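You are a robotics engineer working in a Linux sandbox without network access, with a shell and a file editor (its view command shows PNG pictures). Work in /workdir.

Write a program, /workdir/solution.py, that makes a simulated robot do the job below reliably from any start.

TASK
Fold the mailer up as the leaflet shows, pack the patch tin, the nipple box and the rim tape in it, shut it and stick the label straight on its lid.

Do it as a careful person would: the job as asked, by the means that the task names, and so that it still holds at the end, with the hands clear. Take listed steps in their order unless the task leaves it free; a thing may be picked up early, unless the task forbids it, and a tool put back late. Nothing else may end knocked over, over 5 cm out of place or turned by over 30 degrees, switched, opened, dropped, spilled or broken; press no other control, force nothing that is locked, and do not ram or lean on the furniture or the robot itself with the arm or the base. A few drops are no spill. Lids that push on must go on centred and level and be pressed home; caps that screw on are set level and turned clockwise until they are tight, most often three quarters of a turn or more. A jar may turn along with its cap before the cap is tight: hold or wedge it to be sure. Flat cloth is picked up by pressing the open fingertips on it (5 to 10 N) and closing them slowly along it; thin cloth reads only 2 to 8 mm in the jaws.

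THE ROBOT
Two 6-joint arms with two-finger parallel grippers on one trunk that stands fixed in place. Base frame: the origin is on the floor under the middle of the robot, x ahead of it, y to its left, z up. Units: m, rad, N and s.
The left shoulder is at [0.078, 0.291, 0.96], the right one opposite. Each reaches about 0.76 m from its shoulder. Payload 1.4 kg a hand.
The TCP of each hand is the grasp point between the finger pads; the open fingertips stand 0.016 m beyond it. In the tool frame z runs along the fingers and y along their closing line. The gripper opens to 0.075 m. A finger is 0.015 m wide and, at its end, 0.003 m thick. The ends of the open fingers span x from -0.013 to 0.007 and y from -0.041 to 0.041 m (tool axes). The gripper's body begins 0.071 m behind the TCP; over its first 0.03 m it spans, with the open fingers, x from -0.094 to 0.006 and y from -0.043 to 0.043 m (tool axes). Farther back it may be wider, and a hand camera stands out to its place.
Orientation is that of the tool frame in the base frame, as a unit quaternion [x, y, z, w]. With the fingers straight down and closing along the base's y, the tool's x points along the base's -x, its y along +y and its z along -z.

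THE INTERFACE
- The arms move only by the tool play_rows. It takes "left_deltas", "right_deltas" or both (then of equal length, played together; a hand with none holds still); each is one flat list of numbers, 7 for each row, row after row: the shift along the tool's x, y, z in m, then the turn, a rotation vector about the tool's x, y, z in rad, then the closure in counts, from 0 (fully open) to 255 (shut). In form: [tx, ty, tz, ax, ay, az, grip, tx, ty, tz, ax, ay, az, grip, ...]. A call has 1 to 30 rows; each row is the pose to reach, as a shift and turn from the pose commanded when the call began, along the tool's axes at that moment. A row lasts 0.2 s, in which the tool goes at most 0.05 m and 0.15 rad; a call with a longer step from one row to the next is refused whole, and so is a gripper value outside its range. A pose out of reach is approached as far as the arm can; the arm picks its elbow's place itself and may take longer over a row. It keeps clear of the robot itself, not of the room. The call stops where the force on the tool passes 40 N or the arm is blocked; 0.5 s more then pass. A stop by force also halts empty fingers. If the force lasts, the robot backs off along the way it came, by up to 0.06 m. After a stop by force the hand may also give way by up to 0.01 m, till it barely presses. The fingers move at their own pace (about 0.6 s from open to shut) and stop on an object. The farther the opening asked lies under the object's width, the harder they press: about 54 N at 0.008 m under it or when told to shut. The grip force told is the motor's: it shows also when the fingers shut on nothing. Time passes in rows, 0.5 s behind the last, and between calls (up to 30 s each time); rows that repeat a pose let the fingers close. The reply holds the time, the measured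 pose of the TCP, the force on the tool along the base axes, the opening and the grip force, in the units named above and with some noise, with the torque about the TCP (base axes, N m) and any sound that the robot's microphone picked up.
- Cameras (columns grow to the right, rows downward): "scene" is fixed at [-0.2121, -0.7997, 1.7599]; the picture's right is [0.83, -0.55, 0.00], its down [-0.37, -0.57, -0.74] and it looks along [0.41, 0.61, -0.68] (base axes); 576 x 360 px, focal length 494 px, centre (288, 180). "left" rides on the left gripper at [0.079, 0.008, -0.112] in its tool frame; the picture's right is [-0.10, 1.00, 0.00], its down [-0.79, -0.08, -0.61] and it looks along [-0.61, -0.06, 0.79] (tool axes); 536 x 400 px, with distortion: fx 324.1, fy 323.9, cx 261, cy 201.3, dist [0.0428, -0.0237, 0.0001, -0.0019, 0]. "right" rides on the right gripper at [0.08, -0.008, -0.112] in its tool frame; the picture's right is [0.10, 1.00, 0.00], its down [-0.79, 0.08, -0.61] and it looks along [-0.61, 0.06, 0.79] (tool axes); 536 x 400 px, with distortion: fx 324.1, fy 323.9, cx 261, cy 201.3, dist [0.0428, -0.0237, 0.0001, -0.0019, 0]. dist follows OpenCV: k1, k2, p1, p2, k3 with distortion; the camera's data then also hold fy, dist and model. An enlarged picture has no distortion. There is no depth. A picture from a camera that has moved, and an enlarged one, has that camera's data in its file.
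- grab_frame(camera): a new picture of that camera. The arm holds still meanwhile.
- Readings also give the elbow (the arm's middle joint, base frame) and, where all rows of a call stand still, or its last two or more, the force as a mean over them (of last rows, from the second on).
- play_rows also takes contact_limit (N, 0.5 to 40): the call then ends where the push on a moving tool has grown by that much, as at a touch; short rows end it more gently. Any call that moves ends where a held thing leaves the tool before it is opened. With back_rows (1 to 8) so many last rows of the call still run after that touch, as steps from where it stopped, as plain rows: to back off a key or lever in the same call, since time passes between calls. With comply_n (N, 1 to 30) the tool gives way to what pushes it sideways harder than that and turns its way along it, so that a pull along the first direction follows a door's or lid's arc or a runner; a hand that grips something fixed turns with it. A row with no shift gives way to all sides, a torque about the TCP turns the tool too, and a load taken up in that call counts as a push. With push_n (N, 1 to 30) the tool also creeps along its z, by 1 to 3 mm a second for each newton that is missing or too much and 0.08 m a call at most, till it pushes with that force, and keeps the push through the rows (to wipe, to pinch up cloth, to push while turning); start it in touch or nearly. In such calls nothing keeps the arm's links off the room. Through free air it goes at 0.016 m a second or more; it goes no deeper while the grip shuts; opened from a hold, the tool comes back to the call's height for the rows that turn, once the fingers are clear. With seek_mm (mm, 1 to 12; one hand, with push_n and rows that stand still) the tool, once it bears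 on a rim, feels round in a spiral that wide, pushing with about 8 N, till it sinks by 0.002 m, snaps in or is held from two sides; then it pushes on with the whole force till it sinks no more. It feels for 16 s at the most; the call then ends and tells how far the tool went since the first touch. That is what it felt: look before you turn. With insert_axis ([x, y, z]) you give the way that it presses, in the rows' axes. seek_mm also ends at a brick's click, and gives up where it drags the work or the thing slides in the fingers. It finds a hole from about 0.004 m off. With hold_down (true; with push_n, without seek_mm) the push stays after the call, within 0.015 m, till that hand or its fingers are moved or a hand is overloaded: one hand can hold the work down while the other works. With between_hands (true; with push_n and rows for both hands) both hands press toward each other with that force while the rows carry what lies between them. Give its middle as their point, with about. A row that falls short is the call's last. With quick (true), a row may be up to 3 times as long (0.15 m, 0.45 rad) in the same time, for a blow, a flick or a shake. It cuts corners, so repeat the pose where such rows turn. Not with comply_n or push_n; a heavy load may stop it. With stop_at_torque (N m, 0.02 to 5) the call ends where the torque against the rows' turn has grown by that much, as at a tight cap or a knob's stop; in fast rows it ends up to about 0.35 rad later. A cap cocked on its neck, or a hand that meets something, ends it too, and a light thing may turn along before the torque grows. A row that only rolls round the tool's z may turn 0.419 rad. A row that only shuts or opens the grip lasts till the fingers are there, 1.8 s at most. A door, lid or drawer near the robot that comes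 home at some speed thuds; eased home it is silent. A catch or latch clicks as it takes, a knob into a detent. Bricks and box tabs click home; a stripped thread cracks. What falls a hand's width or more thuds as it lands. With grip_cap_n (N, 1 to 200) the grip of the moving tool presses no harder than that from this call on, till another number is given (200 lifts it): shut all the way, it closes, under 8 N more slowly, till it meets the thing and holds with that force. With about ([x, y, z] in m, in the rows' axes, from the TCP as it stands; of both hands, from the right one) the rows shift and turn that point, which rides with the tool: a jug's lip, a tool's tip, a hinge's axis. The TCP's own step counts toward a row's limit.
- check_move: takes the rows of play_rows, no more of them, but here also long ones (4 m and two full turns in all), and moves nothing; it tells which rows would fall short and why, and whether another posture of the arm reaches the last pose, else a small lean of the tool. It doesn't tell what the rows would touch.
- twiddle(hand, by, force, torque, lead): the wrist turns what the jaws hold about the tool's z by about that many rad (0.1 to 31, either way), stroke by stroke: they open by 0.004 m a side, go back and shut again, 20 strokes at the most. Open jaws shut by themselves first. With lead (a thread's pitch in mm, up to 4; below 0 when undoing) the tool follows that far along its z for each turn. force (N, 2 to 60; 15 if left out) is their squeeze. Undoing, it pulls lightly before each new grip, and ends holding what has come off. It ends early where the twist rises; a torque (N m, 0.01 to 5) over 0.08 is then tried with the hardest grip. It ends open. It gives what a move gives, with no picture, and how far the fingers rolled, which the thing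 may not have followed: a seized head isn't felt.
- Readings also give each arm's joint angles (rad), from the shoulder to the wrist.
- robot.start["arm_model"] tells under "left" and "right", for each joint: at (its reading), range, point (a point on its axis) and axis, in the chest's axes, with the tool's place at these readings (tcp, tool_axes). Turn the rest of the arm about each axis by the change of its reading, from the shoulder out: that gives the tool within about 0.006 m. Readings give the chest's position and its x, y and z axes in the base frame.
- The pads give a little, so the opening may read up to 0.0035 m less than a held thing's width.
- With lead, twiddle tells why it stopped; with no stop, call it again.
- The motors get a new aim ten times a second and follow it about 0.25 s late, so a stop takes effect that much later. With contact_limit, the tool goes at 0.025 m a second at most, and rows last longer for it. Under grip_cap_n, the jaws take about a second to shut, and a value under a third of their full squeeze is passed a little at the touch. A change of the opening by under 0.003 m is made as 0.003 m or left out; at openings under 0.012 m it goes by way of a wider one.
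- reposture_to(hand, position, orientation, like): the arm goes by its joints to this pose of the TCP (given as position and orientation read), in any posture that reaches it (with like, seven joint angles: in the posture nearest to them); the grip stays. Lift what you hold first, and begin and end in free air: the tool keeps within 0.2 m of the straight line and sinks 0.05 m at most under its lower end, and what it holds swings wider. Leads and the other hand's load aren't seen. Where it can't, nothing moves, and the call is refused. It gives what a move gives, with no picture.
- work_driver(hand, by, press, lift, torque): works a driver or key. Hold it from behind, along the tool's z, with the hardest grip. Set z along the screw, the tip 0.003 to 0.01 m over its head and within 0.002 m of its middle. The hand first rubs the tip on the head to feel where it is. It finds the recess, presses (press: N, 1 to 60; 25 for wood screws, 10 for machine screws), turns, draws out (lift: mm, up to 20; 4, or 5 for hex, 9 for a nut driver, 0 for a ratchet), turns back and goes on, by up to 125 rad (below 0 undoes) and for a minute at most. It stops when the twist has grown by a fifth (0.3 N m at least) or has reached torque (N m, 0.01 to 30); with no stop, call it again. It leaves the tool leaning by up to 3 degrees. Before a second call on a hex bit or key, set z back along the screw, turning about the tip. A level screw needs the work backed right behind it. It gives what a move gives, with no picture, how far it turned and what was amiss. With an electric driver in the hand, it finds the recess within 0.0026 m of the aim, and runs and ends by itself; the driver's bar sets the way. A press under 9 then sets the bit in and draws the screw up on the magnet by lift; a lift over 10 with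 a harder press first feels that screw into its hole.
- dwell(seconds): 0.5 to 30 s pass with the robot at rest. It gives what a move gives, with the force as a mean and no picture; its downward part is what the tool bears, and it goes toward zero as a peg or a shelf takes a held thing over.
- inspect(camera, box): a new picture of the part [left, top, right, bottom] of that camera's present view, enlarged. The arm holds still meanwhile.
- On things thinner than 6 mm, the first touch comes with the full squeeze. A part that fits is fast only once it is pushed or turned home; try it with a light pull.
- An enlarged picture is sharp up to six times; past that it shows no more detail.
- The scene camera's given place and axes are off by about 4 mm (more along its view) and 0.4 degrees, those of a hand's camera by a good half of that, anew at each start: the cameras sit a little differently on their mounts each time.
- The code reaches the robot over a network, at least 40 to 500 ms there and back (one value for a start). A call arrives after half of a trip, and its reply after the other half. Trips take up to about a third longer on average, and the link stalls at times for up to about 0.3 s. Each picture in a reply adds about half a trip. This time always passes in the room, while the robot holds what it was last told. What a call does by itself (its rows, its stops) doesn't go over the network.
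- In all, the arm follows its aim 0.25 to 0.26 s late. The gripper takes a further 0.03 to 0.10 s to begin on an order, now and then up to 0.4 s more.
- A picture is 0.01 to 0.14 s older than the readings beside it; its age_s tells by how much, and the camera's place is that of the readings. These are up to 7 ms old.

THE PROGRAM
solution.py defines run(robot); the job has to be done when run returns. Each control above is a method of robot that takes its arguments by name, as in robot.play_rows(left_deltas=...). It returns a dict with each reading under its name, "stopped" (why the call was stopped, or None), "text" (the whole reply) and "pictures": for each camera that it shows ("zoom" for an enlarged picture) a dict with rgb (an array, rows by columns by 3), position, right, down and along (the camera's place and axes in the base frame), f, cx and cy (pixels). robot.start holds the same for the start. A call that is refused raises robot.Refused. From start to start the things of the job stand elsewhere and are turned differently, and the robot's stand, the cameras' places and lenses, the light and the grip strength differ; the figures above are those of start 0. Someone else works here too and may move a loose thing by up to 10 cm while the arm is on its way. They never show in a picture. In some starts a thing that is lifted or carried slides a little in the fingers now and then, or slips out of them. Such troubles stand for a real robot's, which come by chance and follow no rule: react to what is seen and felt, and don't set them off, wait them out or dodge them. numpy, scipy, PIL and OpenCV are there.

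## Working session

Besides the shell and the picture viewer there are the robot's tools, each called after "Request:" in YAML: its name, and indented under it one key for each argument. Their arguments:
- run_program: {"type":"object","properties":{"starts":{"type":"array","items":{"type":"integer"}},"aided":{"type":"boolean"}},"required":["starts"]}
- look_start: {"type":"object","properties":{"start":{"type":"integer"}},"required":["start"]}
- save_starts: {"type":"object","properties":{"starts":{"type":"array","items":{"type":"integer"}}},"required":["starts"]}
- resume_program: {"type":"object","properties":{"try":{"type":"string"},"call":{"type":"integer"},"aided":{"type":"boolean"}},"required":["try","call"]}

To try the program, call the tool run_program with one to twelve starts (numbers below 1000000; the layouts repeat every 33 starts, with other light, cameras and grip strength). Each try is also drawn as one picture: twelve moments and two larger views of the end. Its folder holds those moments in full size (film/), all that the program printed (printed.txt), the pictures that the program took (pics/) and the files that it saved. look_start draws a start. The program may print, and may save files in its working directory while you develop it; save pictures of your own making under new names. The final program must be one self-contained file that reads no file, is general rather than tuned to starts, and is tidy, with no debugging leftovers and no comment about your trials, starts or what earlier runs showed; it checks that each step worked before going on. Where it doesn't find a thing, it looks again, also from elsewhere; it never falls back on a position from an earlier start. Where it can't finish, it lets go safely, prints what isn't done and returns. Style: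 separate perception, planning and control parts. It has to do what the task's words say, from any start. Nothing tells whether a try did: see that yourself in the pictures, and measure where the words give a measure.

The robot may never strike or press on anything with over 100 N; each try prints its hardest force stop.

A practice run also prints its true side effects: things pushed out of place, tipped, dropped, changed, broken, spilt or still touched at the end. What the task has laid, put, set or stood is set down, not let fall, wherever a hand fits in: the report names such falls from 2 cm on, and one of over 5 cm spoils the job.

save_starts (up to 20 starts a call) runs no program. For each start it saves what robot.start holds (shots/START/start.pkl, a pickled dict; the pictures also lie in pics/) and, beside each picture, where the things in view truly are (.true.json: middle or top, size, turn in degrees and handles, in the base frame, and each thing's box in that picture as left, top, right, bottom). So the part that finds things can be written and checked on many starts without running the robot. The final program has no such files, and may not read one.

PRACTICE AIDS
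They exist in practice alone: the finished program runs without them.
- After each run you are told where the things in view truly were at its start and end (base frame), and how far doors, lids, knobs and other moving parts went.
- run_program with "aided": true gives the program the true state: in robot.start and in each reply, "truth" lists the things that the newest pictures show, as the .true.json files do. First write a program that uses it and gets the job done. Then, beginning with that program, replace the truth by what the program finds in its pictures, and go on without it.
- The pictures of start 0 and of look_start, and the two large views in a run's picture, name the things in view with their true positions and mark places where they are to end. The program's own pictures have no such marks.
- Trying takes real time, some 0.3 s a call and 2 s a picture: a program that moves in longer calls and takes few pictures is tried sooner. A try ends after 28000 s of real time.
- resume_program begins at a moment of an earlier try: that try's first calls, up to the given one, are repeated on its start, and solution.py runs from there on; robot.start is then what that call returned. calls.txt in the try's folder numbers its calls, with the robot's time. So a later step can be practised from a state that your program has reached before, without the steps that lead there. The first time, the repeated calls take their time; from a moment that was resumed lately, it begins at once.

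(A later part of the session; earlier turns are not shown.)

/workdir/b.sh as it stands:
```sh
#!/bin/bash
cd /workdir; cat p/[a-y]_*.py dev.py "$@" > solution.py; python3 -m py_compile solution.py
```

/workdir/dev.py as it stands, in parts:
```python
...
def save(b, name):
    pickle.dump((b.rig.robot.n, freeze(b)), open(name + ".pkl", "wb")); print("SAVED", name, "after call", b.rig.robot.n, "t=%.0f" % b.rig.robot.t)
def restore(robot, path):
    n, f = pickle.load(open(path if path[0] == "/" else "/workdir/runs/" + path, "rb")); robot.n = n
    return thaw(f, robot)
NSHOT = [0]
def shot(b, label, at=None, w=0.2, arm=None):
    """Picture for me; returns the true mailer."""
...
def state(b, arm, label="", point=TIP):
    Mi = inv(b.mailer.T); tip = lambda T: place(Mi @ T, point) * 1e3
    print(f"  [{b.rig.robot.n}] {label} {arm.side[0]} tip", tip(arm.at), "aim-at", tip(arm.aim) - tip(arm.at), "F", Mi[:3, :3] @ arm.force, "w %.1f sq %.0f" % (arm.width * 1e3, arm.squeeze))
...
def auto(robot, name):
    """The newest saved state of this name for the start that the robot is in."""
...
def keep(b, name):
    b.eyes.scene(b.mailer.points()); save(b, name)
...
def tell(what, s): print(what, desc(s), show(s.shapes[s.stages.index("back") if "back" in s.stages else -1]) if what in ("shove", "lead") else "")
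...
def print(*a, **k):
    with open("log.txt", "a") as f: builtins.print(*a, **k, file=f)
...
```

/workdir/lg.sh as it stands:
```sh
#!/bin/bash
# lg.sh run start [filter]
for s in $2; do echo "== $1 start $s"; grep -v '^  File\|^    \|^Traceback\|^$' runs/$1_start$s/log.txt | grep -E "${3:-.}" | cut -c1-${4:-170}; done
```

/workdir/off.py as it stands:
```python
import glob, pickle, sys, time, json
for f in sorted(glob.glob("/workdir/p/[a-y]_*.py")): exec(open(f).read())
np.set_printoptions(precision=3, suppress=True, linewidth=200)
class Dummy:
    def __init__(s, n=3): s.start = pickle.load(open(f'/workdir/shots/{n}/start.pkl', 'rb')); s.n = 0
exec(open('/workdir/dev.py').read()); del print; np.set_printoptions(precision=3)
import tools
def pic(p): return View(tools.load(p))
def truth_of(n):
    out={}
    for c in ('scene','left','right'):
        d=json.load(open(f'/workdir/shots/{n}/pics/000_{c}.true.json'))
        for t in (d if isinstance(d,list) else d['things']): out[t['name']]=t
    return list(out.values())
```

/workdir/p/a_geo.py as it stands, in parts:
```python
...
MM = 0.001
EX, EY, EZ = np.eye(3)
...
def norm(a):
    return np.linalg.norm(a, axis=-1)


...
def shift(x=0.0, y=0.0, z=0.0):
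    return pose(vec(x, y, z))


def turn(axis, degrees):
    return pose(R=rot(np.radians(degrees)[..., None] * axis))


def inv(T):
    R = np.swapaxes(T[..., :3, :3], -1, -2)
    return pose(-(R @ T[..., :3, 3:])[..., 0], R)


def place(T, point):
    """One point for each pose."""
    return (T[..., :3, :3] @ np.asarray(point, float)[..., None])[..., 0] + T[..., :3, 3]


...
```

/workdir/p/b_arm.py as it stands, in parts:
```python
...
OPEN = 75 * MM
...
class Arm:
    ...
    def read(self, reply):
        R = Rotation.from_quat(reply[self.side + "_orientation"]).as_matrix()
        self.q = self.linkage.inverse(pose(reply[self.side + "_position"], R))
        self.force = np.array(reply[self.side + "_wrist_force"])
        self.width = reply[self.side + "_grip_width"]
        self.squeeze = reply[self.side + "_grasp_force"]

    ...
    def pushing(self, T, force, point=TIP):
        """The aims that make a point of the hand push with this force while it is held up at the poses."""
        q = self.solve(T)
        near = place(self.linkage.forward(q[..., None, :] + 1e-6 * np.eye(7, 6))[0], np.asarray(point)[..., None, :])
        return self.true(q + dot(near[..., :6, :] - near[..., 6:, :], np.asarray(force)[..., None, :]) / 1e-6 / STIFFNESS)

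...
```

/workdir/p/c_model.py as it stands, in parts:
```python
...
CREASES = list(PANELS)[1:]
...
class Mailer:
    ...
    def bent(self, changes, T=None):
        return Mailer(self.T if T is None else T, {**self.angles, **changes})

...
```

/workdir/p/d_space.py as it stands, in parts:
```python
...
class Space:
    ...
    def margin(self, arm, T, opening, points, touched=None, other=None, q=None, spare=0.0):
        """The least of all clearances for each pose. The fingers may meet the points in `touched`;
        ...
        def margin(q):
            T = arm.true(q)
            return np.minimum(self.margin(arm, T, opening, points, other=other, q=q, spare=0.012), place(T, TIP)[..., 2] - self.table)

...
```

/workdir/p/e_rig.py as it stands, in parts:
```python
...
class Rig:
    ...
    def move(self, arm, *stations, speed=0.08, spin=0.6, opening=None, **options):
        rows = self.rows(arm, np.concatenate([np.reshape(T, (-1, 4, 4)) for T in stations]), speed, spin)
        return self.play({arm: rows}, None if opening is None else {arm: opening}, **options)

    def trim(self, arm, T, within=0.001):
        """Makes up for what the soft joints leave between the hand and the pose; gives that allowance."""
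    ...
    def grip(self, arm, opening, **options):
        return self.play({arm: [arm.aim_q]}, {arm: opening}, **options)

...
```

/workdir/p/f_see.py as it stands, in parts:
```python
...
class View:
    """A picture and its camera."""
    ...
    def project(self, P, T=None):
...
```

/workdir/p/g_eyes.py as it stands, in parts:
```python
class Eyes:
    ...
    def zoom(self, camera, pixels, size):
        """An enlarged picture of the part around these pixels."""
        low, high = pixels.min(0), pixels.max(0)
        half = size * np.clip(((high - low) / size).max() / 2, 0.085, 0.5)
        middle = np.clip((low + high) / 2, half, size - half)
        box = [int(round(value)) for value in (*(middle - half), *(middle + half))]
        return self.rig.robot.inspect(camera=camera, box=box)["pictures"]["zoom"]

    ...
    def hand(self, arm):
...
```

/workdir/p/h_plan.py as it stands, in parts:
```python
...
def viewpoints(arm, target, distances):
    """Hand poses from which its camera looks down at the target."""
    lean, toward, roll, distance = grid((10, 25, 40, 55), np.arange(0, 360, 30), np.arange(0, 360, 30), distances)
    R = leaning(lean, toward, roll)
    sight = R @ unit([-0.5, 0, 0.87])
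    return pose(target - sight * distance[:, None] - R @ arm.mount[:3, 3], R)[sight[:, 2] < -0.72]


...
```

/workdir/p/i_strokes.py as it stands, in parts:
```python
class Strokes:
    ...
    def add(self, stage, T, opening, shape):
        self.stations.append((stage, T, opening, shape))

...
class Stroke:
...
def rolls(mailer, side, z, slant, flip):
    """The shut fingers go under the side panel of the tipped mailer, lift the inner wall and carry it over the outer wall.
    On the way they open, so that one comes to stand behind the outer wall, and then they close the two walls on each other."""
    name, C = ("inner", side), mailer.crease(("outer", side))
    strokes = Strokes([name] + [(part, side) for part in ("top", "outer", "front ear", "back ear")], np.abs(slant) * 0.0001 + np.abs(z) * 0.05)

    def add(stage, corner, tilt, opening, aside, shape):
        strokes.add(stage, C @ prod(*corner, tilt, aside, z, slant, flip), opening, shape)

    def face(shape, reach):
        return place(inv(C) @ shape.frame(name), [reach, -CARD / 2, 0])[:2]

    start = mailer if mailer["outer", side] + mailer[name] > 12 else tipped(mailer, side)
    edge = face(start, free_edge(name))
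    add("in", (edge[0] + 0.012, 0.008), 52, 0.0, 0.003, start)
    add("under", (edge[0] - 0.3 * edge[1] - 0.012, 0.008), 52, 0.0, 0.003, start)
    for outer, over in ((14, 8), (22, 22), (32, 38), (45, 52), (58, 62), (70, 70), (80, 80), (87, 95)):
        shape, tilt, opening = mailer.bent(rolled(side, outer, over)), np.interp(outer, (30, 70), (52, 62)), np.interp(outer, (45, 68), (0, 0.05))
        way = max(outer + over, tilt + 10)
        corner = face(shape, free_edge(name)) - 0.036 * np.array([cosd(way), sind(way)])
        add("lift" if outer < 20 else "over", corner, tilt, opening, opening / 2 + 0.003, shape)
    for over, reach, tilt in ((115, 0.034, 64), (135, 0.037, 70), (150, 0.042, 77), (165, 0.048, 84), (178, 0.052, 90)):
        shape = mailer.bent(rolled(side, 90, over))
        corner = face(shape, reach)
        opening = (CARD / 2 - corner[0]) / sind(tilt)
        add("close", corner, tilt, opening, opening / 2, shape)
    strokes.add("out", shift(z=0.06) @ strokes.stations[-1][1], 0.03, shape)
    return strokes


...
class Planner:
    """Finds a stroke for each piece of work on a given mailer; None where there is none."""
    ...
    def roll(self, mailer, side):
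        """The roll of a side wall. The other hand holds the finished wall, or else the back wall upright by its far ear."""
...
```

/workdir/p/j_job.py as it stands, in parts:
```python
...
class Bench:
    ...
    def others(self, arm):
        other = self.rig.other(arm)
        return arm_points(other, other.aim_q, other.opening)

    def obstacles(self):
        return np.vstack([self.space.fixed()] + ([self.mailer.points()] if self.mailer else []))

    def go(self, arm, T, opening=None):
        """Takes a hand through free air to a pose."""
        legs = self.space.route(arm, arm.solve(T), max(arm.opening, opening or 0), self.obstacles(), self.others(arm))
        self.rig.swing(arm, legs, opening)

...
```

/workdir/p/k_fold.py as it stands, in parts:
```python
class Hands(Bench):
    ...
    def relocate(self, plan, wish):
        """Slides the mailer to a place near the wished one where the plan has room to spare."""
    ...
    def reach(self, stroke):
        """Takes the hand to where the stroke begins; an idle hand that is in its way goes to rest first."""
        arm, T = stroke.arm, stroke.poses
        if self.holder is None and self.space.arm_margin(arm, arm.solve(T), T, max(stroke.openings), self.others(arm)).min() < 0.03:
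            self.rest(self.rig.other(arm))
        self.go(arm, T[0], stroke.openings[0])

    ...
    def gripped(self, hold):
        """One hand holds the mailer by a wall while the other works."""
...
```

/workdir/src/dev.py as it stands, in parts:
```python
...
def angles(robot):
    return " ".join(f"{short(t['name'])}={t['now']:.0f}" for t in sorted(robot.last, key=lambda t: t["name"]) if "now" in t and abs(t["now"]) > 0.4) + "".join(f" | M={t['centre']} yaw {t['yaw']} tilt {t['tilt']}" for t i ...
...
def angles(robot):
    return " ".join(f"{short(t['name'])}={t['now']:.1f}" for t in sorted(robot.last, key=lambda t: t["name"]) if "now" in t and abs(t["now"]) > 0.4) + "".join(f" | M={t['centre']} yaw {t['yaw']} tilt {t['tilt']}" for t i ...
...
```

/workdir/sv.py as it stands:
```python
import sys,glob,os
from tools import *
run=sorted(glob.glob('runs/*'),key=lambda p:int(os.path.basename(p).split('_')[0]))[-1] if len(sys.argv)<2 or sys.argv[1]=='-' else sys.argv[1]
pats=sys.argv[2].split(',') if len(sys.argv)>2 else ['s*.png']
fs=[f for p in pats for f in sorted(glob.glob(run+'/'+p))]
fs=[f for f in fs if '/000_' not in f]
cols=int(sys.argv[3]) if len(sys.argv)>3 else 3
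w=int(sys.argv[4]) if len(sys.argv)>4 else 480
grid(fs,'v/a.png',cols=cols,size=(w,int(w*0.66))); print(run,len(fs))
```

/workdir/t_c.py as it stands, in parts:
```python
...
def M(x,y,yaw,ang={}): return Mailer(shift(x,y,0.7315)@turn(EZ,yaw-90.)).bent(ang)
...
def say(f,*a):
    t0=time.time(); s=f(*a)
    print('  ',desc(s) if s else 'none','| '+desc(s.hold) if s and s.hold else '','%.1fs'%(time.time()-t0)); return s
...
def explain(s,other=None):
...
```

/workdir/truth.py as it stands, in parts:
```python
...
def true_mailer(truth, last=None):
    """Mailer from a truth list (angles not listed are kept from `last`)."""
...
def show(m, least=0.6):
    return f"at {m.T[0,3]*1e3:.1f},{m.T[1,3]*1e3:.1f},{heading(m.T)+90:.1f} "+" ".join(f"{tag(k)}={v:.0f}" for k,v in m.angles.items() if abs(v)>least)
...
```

View /workdir/v/a.png

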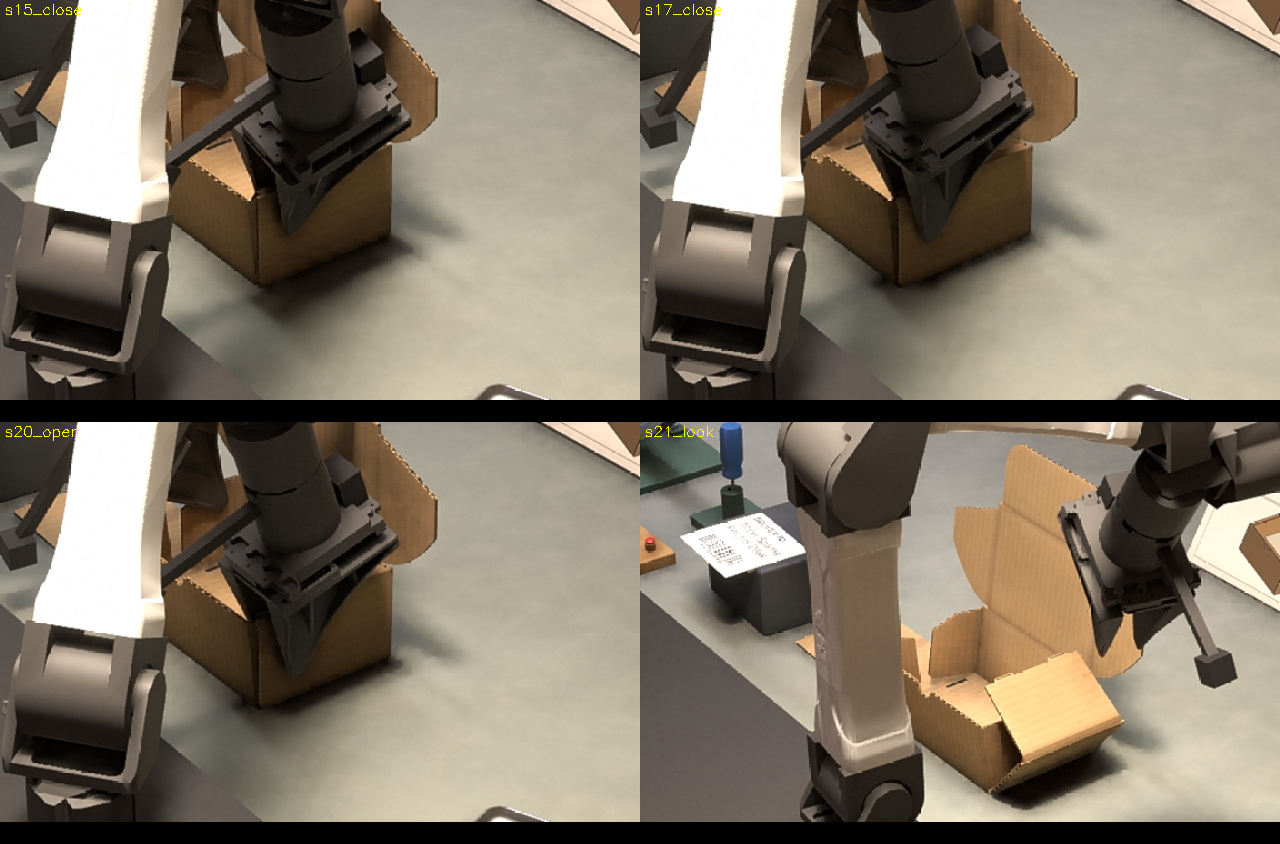

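```bash
cd /workdir && cat > x/h5.py <<'E'

def peek(b, arm, at, label, w=0.06):
    NSHOT[0] += 1
    v = b.eyes.hand(arm); at = place(b.mailer.T, np.array(at) * MM)
    z = View(b.eyes.zoom(arm.side, v.project(at + w * np.vstack([np.eye(3), -np.eye(3)])), v.size))
    cv2.imwrite(f"s{NSHOT[0]:02d}_{label}.png", z.rgb[:, :, ::-1])
    print("  peek", label, show(true_mailer(b.rig.robot.last, b.mailer.bent({c: 0 for c in CREASES})), 2))

@guarded
def run(robot):
    b = auto(robot, "ears"); b.mailer.angles.update({"front": 83, ("back ear", 1): 81}); good = dict(b.mailer.angles)
    b.relocate(lambda m: b.planner.roll(m, 1), np.array((0.39, 0.02, -90))); b.mailer.angles = good
    stroke = b.planner.roll(b.mailer, 1)
    rig, arm, hold = b.rig, stroke.arm, stroke.hold; at = [80, 0, 40]
    tell("roll", stroke)
    with b.gripped(hold):
        rig.move(hold.arm, hold["there"][1], speed=0.03, spin=0.2)
        b.reach(stroke)
        rig.trim(arm, stroke["in"][0], 0.002)
        rig.move(arm, stroke["under"], stroke["lift"], speed=0.04)
        rig.move(hold.arm, hold.arm.pushing(hold["there"][0], -5 * EZ), speed=0.03, spin=0.2)
        for stage, T, opening, shape in zip(stroke.stages, stroke.poses, stroke.openings, stroke.shapes):
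            if stage in ("over", "close"):
                rig.move(arm, T, speed=0.05, opening=opening, grip_cap_n=25)
        rig.grip(arm, 0); state(b, arm); shot(b, "shut", at); shot(b, "holder", arm=hold.arm)
        rig.move(hold.arm, hold["there"][0]); state(b, arm, "holder eased"); shot(b, "eased", at)
    state(b, arm, "holder gone"); shot(b, "gone", at)
    b.mailer = stroke.shapes[-1]; b.stroke = None
    L = hold.arm
    T = viewpoints(L, place(b.mailer.T, [0.07, 0, 0.02]), (0.22, 0.26))
    T = T[b.space.margin(L, T, OPEN, b.obstacles(), other=b.others(L)) > 0.015]
    cam = place(inv(b.mailer.T) @ T @ L.mount, [0, 0, 0])
    T = T[np.argmin(norm(cam - [-0.08, -0.02, 0.2]))]
    b.go(L, T, OPEN); peek(b, L, [70, 0, 20], "inside"); state(b, arm); save(b, "jam")
    rig.grip(arm, 0, grip_cap_n=50); state(b, arm, "50"); peek(b, L, [70, 0, 20], "sq50")
    rig.grip(arm, 0, grip_cap_n=200); state(b, arm, "200"); peek(b, L, [70, 0, 20], "sq200")
    rig.grip(arm, 0.03); state(b, arm, "open"); peek(b, L, [70, 0, 20], "open")
E
./b.sh x/h5.py
```

```text
(no output)
```

Request:
resume_program:
  try: "043_start15"
  call: 256
  aided: true

```text
start 15: the program ran to its end; ended at 645 s after 43 calls; force stops 0; side effects: post box right side is still touched; post box right inner is still touched; picture: runs/047_start15/film.png
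truly, at the start (base frame, m): mailer middle [0.409, -0.049, 0.731], turned -115.0 degrees; patch tin middle [0.408, -0.476, 0.742], turned -153.0 degrees; mailer inside top [0.413, -0.051, 0.733], turned -115.0 degrees; nipple box middle [0.379, -0.41, 0.742], turned -162.0 degrees; rim tape middle [0.354, -0.34, 0.742], turned -157.0 degrees; label middle [0.332, 0.328, 0.805], turned -93.0 degrees; blue nipple driver middle [0.412, 0.49, 0.796], turned -90.0 degrees; label feeder middle [0.369, 0.326, 0.767], turned -93.0 degrees; driver holder middle [0.41, 0.49, 0.753], turned -90.0 degrees; mailer right inner wall middle [0.323, -0.234, 0.731], turned to 0.0 degrees (shut 90.0, open 0.0); spares tray middle [0.38, -0.407, 0.736], turned -157.0 degrees; mailer right wall top middle [0.339, -0.199, 0.731], turned to 0.0 degrees (shut 90.0, open 0.0); plug rack middle [0.285, 0.53, 0.741], turned -90.0 degrees; mailer right outer wall middle [0.356, -0.163, 0.731], turned to -0.0 degrees (shut 90.0, open 0.0); mailer right back ear middle [0.446, -0.188, 0.731], turned to 0.0 degrees (shut 90.0, open 0.0); mailer right front ear middle [0.28, -0.11, 0.731], turned to -0.0 degrees (shut 90.0, open 0.0)
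truly, at the end (base frame, m): mailer middle [0.396, 0.008, 0.731], turned -88.0 degrees; patch tin middle [0.408, -0.476, 0.742], turned -153.0 degrees; nipple box middle [0.379, -0.41, 0.742], turned -162.0 degrees; rim tape middle [0.354, -0.34, 0.742], turned -157.0 degrees; label middle [0.332, 0.328, 0.805], turned -93.0 degrees; mailer right front ear middle [0.364, -0.079, 0.769], turned to 89.4 degrees (shut 90.0, open 0.0); mailer right inner wall middle [0.399, -0.065, 0.77], turned to 76.9 degrees (shut 90.0, open 0.0); mailer right outer wall middle [0.399, -0.081, 0.768], turned to 89.2 degrees (shut 90.0, open 0.0); mailer right wall top middle [0.399, -0.078, 0.805], turned to 88.7 degrees (shut 90.0, open 0.0); mailer left front ear middle [0.357, 0.095, 0.769], turned to 81.4 degrees (shut 90.0, open 0.0); mailer left back ear middle [0.424, 0.098, 0.767], turned to 81.5 degrees (shut 90.0, open 0.0); mailer left lid wing middle [0.45, 0.114, 0.859], turned to 0.1 degrees (shut 90.0, open 0.0); mailer front wall middle [0.336, 0.005, 0.767], turned to 84.2 degrees (shut 90.0, open 0.0); mailer left outer wall middle [0.391, 0.133, 0.732], turned to 0.4 degrees (shut 90.0, open 0.0); mailer left wall top middle [0.389, 0.172, 0.732], turned to 1.0 degrees (shut 90.0, open 0.0); mailer back wall middle [0.453, 0.01, 0.768], turned to 89.4 degrees (shut 90.0, open 0.0)
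truly, parts that move: mailer right inner wall turns from 90 (shut) to 0 (open) degrees: 0 at the start, 0 to 76.9 on the way, 76.9 at the end; mailer right wall top turns from 90 (shut) to 0 (open) degrees: 0 at the start, 0 to 90.8 on the way, 88.7 at the end; mailer right outer wall turns from 90 (shut) to 0 (open) degrees: -0 at the start, -0 to 90.3 on the way, 89.2 at the end; mailer right back ear turns from 90 (shut) to 0 (open) degrees: 0 at the start, 0 to 90 on the way, 89.5 at the end; mailer right front ear turns from 90 (shut) to 0 (open) degrees: -0 at the start, -0 to 90.7 on the way, 89.4 at the end; mailer left lid wing turns from 90 (shut) to 0 (open) degrees: 0.1 at the start, 0.1 to 0.1 on the way, 0.1 at the end; mailer left front ear turns from 90 (shut) to 0 (open) degrees: 81.5 at the start, 81.4 to 81.5 on the way, 81.4 at the end; mailer right lid wing turns from 90 (shut) to 0 (open) degrees: 0.3 at the start, 0.3 to 0.3 on the way, 0.3 at the end
FAILED ValueError('attempt to get argmin of an empty sequence')
real 97 s, cpu 13 s
```

```bash
cd /workdir; ./lg.sh 047 "15" '.' 170 | tail -32; python3 sv.py runs/047_start15 's*inside.png,s*sq50.png,s*sq200.png,s*open.png' 2 640
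```

```text
== 047 start 15
from /workdir/runs/043_start15/ears.pkl
lead left front [0.336, 40, 0.21] room 27 at 390.0,0.0,0.0 front=90 back=75 lid=-2 flap=-1 feR=81 beR=81 feL=82 beL=81 tL=1
  [260] led l tip [ 40.1 -44.5  55.9] aim-at [-1.2 -2.2 -0.1] F [-1.5 -2.  -0.3] w 2.7 sq 29
  [261] led: true front=89 back=73 feR=81 beR=81 feL=82 beL=81 at 392.7,1.6,-0.3 
[268] t=595 s2: at 393.3,-0.7,-0.1 front=111 back=72 feR=-5 beR=77 feL=79 beL=76 0.62 WRONG feR=81 beL=81
roll right iR [0.03, 17, 0.393] room 10 
grip left beL [0.766, 37, -0.65] room 14 
  [291]  r tip [ 75.1 -27.5  28.5] aim-at [ 8.9 -2.6 -5.7] F [ 2.3 -3.4 14.4] w 20.3 sq 22
  [292] shut: true front=84 feR=89 beR=90 oR=89 tR=90 iR=74 feL=81 beL=81 at 393.8,7.8,2.5 
  [293] holder: true front=84 feR=89 beR=90 oR=89 tR=90 iR=75 feL=81 beL=81 at 393.8,7.8,2.5 
  [294] holder eased r tip [ 75.3 -27.4  28.4] aim-at [ 8.7 -2.7 -5.6] F [ 0.9 -1.9 15.5] w 20.3 sq 20
  [295] eased: true front=84 feR=89 beR=90 oR=89 tR=90 iR=75 feL=81 beL=82 at 394.0,7.6,2.4 
  [298] holder gone r tip [ 74.8 -27.9  28.5] aim-at [ 9.2 -2.2 -5.7] F [ 0.5 -0.6 15.5] w 19.9 sq 21
  [299] gone: true front=84 feR=89 beR=90 oR=89 tR=89 iR=77 feL=81 beL=82 at 394.0,7.6,2.4 
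ValueError: attempt to get argmin of an empty sequenceTraceback (most recent call last):
  File "/workdir/sv.py", line 9, in <module>
    grid(fs,'v/a.png',cols=cols,size=(w,int(w*0.66))); print(run,len(fs))
    ~~~~^^^^^^^^^^^^^^^^^^^^^^^^^^^^^^^^^^^^^^^^^^^^^
  File "/workdir/tools.py", line 24, in grid
    g=np.vstack([np.hstack(ims[i:i+cols]) for i in range(0,len(ims),cols)])
    return _nx.concatenate(arrs, 0, dtype=dtype, casting=casting)
           ~~~~~~~~~~~~~~~^^^^^^^^^^^^^^^^^^^^^^^^^^^^^^^^^^^^^^^
ValueError: need at least one array to concatenate
```

View /workdir/v/a.png

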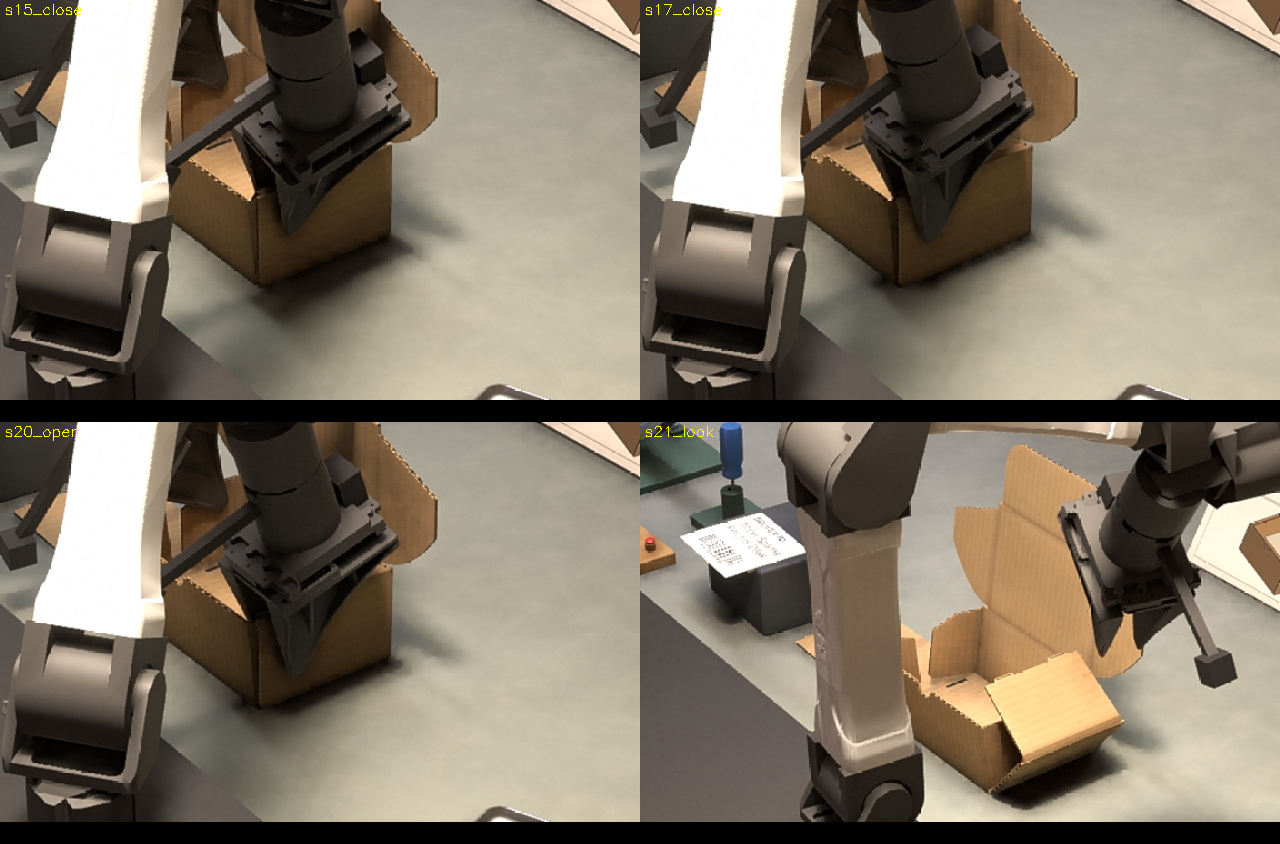

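```bash
cd /workdir && ls runs/047_start15/*.png; python3 sv.py runs/047_start15 's*holder.png,s*gone.png' 2 640
```

```text
runs/047_start15/film.png
runs/047_start15/s01_led.png
runs/047_start15/s02_look.png
runs/047_start15/s03_shut.png
runs/047_start15/s04_holder.png
runs/047_start15/s05_eased.png
runs/047_start15/s06_gone.png
runs/047_start15 2
```

View /workdir/v/a.png

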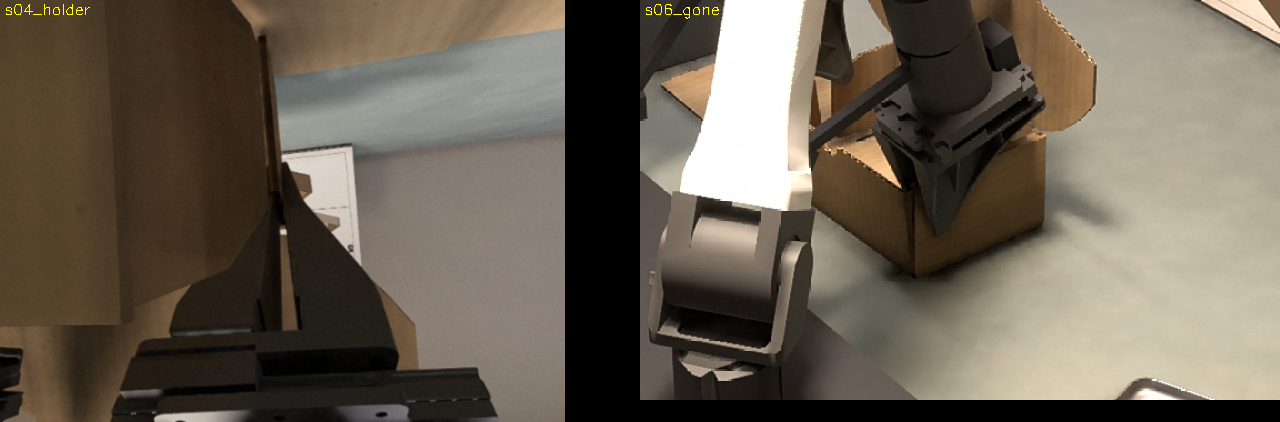

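```bash
cd /workdir && python3 - <<'E'
p='p/i_strokes.py'; s=open(p).read()
s=s.replace('((115, 0.034, 64), (135, 0.037, 70), (150, 0.042, 77), (165, 0.048, 84), (178, 0.052, 90))','((115, 0.034, 64), (135, 0.038, 70), (148, 0.048, 80), (156, 0.065, 89), (178, 0.06, 90))')
s=s.replace('add("close", corner, tilt, opening, opening / 2, shape)','add("close" if over < 170 else "home", corner, tilt, opening, opening / 2, shape)')
open(p,'w').write(s)
E
cat > x/h5.py <<'E'

@guarded
def run(robot):
    b = auto(robot, "ears"); b.mailer.angles.update({"front": 83, ("back ear", 1): 81}); good = dict(b.mailer.angles)
    b.relocate(lambda m: b.planner.roll(m, 1), np.array((0.39, 0.02, -90))); b.mailer.angles = good
    stroke = b.planner.roll(b.mailer, 1)
    rig, arm, hold = b.rig, stroke.arm, stroke.hold; at = [80, 0, 40]
    tell("roll", stroke)
    with b.gripped(hold):
        rig.move(hold.arm, hold["there"][1], speed=0.03, spin=0.2)
        b.reach(stroke)
        rig.trim(arm, stroke["in"][0], 0.002)
        rig.move(arm, stroke["under"], stroke["lift"], speed=0.04)
        rig.move(hold.arm, hold.arm.pushing(hold["there"][0], -5 * EZ), speed=0.03, spin=0.2)
        for stage, T, opening, shape in zip(stroke.stages, stroke.poses, stroke.openings, stroke.shapes):
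            if stage in ("over", "close"):
                rig.move(arm, T, speed=0.05, opening=opening, grip_cap_n=25)
        state(b, arm); shot(b, "before", at); save(b, "before")
        home = stroke["home"][0]
        rig.move(arm, home, opening=0, speed=0.02); state(b, arm, "25"); shot(b, "shut", at)
        rig.grip(arm, 0, grip_cap_n=50); state(b, arm, "50"); shot(b, "shut", at)
        rig.grip(arm, 0, grip_cap_n=200); state(b, arm, "200"); shot(b, "shut", at)
        C = b.mailer.T @ shift(0.088, 0, 0.012)
        for lean in (6, -3, 0):
            rig.move(arm, C @ turn(EY, lean) @ inv(C) @ home, spin=0.2); state(b, arm, "lean %d" % lean); shot(b, "lean", at)
        rig.grip(arm, 0.036); state(b, arm, "open"); shot(b, "open", at)
        rig.move(arm, stroke["out"]); shot(b, "out", at)
    shot(b, "gone", at)
    b.mailer = stroke.shapes[-1]; keep(b, "roll1")
E
./b.sh x/h5.py
cat > t_e.py <<'E'
exec(open('/workdir/t_c.py').read())
b=restore(Dummy(),'043_start15/ears.pkl'); L,R=b.rig.arms; PL=b.planner=Planner(b.space,b.rig.arms)
ang={**b.mailer.angles,'front':83,('back ear',1):81}
for P in [(0.37,0.0,0),(0.40,0.0,0),(0.37,0.02,0),(0.39,0.02,0)]:
    print(P); s=say(PL.roll,M(*P,ang),1)
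    if s: explain(s)
E
python3 t_e.py
```

```text
(0.37, 0.0, 0)
   right iR [0.023, 22, 0.526] room 13 | left beL [0.766, 37, -0.65] room 14 3.2s
    right iR [0.023, 22, 0.526] room 13 cost 0.003 ['wR@close11 13', 'lid@close11 13', 'front@home14 13', 'feR@home14 13']
(0.4, 0.0, 0)
   right iR [0.029, 16, 0.136] room 6 | left beL [0.766, 37, -0.65] room 14 2.9s
    right iR [0.029, 16, 0.136] room 6 cost 0.003 ['tray@in0 6', 'flap@close12 7', 'wR@close11 10', 'lid@close10 10']
(0.37, 0.02, 0)
   right iR [0.025, 20, 0.472] room 12 | left beL [0.766, 37, -0.65] room 14 3.1s
    right iR [0.025, 20, 0.472] room 12 cost 0.003 ['wR@out15 12', 'front@home14 12', 'lid@over9 12', 'tray@in0 13']
(0.39, 0.02, 0)
   right iR [0.023, 22, 0.526] room 13 | left beL [0.766, 37, -0.65] room 14 3.1s
    right iR [0.023, 22, 0.526] room 13 cost 0.003 ['wR@close11 13', 'lid@close11 13', 'front@home14 13', 'feR@home14 13']
```

Request:
resume_program:
  try: "043_start15"
  call: 256
  aided: true

```text
start 15: the program ran to its end; ended at 655 s after 55 calls; force stops 0; side effects: none; picture: runs/048_start15/film.png
truly, at the start (base frame, m): mailer middle [0.409, -0.049, 0.731], turned -115.0 degrees; patch tin middle [0.408, -0.476, 0.742], turned -153.0 degrees; mailer inside top [0.413, -0.051, 0.733], turned -115.0 degrees; nipple box middle [0.379, -0.41, 0.742], turned -162.0 degrees; rim tape middle [0.354, -0.34, 0.742], turned -157.0 degrees; label middle [0.332, 0.328, 0.805], turned -93.0 degrees; blue nipple driver middle [0.412, 0.49, 0.796], turned -90.0 degrees; label feeder middle [0.369, 0.326, 0.767], turned -93.0 degrees; driver holder middle [0.41, 0.49, 0.753], turned -90.0 degrees; mailer right inner wall middle [0.323, -0.234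, 0.731], turned to 0.0 degrees (shut 90.0, open 0.0); spares tray middle [0.38, -0.407, 0.736], turned -157.0 degrees; mailer right wall top middle [0.339, -0.199, 0.731], turned to 0.0 degrees (shut 90.0, open 0.0); plug rack middle [0.285, 0.53, 0.741], turned -90.0 degrees; mailer right outer wall middle [0.356, -0.163, 0.731], turned to -0.0 degrees (shut 90.0, open 0.0); mailer right back ear middle [0.446, -0.188, 0.731], turned to 0.0 degrees (shut 90.0, open 0.0); mailer right front ear middle [0.28, -0.11, 0.731], turned to -0.0 degrees (shut 90.0, open 0.0)
truly, at the end (base frame, m): mailer middle [0.39, 0.001, 0.731], turned -89.0 degrees; patch tin middle [0.408, -0.476, 0.742], turned -153.0 degrees; mailer inside top [0.394, 0.002, 0.733], turned -89.0 degrees; nipple box middle [0.379, -0.41, 0.742], turned -162.0 degrees; rim tape middle [0.354, -0.34, 0.742], turned -157.0 degrees; label middle [0.332, 0.328, 0.805], turned -93.0 degrees; mailer right wall top middle [0.392, -0.084, 0.805], turned to 80.0 degrees (shut 90.0, open 0.0); mailer left front ear middle [0.355, 0.089, 0.768], turned to 81.3 degrees (shut 90.0, open 0.0); mailer right front ear middle [0.36, -0.084, 0.768], turned to 89.5 degrees (shut 90.0, open 0.0); mailer left back ear middle [0.42, 0.091, 0.767], turned to 80.4 degrees (shut 90.0, open 0.0); mailer right inner wall middle [0.392, -0.08, 0.77], turned to 99.4 degrees (shut 90.0, open 0.0); mailer right outer wall middle [0.392, -0.087, 0.768], turned to 89.7 degrees (shut 90.0, open 0.0); mailer left lid wing middle [0.445, 0.107, 0.859], turned to 0.1 degrees (shut 90.0, open 0.0); mailer left outer wall middle [0.387, 0.126, 0.732], turned to 0.1 degrees (shut 90.0, open 0.0); mailer right back ear middle [0.423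, -0.083, 0.767], turned to 89.5 degrees (shut 90.0, open 0.0); mailer front wall middle [0.332, 0.0, 0.768], turned to 87.9 degrees (shut 90.0, open 0.0)
truly, parts that move: mailer right inner wall turns from 90 (shut) to 0 (open) degrees: 0 at the start, 0 to 104.1 on the way, 99.4 at the end; mailer right wall top turns from 90 (shut) to 0 (open) degrees: 0 at the start, 0 to 91.2 on the way, 80 at the end; mailer right outer wall turns from 90 (shut) to 0 (open) degrees: -0 at the start, -0 to 90.3 on the way, 89.7 at the end; mailer right back ear turns from 90 (shut) to 0 (open) degrees: 0 at the start, 0 to 90 on the way, 89.5 at the end; mailer right front ear turns from 90 (shut) to 0 (open) degrees: -0 at the start, -0 to 90.7 on the way, 89.5 at the end; mailer left lid wing turns from 90 (shut) to 0 (open) degrees: 0.1 at the start, 0.1 to 0.1 on the way, 0.1 at the end; mailer left front ear turns from 90 (shut) to 0 (open) degrees: 81.5 at the start, 81.3 to 81.5 on the way, 81.3 at the end; mailer right lid wing turns from 90 (shut) to 0 (open) degrees: 0.3 at the start, 0.3 to 0.3 on the way, 0.3 at the end
real 108 s, cpu 13 s
```

```bash
cd /workdir; ./lg.sh 048 "15" '.' 170 | tail -26
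```

```text
  [260] led l tip [ 38.9 -47.   54.4] aim-at [0.  0.4 1.3] F [-0.7  0.2 -0.4] w 2.7 sq 29
  [261] led: true front=90 back=74 feR=81 beR=81 feL=82 beL=81 at 388.9,3.6,-0.0 
[268] t=596 s2: at 390.3,1.2,0.0 front=111 back=74 feR=-5 beR=78 feL=80 beL=75 0.64 WRONG feR=81 beL=81
roll right iR [0.03, 17, 0.272] room 11 
grip left beL [0.766, 37, -0.65] room 14 
  [289]  r tip [ 68.6 -27.5  18.3] aim-at [ 3.2 -2.6 -1.3] F [ 2.  -1.3  2.4] w 33.9 sq 0
  [290] before: true front=84 feR=90 beR=90 oR=90 tR=91 iR=65 feL=81 beL=81 at 391.7,8.6,3.0 
SAVED before after call 290 t=637
  [291] 25 r tip [ 77.5 -27.8  16.3] aim-at [ 6.3 -2.3 -1.4] F [ 1.2 -2.6  3.2] w 18.7 sq 16
  [292] shut: true front=84 feR=89 beR=90 oR=89 tR=76 iR=96 feL=81 beL=81 at 391.2,8.8,2.7 
  [293] 50 r tip [ 82.7 -30.6  15.8] aim-at [ 1.2  0.4 -0.9] F [-1.5 -0.7  5.2] w 8.6 sq 46
  [294] shut: true front=84 feR=90 beR=90 oR=90 tR=78 iR=102 feL=81 beL=81 at 389.5,7.1,2.0 
  [295] 200 r tip [ 82.8 -30.6  15.8] aim-at [ 1.1  0.4 -0.9] F [-0.8  0.7  3.1] w 8.6 sq 46
  [296] shut: true front=84 feR=90 beR=90 oR=90 tR=78 iR=102 feL=81 beL=81 at 389.5,7.1,2.0 
  [297] lean 6 r tip [ 86.4 -31.2  16.2] aim-at [-2.2  1.1 -1. ] F [-8.   0.9  5.8] w 9.4 sq 50
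  [298] lean: true front=84 feR=90 beR=90 oR=90 tR=76 iR=104 feL=81 beL=80 at 390.3,2.2,1.1 
  [299] TEXT heard: click, click
  [299] lean -3 r tip [ 85.3 -33.   15.7] aim-at [-1.5  2.9 -1. ] F [ 6.2 -4.5  4.1] w 9.0 sq 48
  [300] lean: true front=84 feR=90 beR=90 oR=90 tR=81 iR=100 feL=81 beL=80 at 388.5,2.9,2.0 
  [301] lean 0 r tip [ 86.4 -32.1  16. ] aim-at [-2.6  1.9 -1.1] F [-0.1 -0.4  4.4] w 8.6 sq 46
  [302] lean: true front=86 feR=90 beR=90 oR=90 tR=80 iR=100 feL=81 beL=80 at 388.4,2.9,2.0 
  [303] open r tip [ 86.4 -32.1  16.3] aim-at [-2.6  1.9 -1.4] F [-0.1  0.6  1.3] w 35.5 sq 0
  [304] open: true front=87 feR=90 beR=90 oR=90 tR=80 iR=99 feL=81 beL=81 at 387.4,3.7,1.4 
  [306] out: true feR=90 beR=90 oR=90 tR=80 iR=99 feL=81 beL=81 at 388.0,3.7,1.1 
  [310] gone: true front=88 feR=90 beR=90 oR=90 tR=80 iR=99 feL=81 beL=80 at 388.3,1.3,1.4 
SAVED roll1 after call 311 t=654
```

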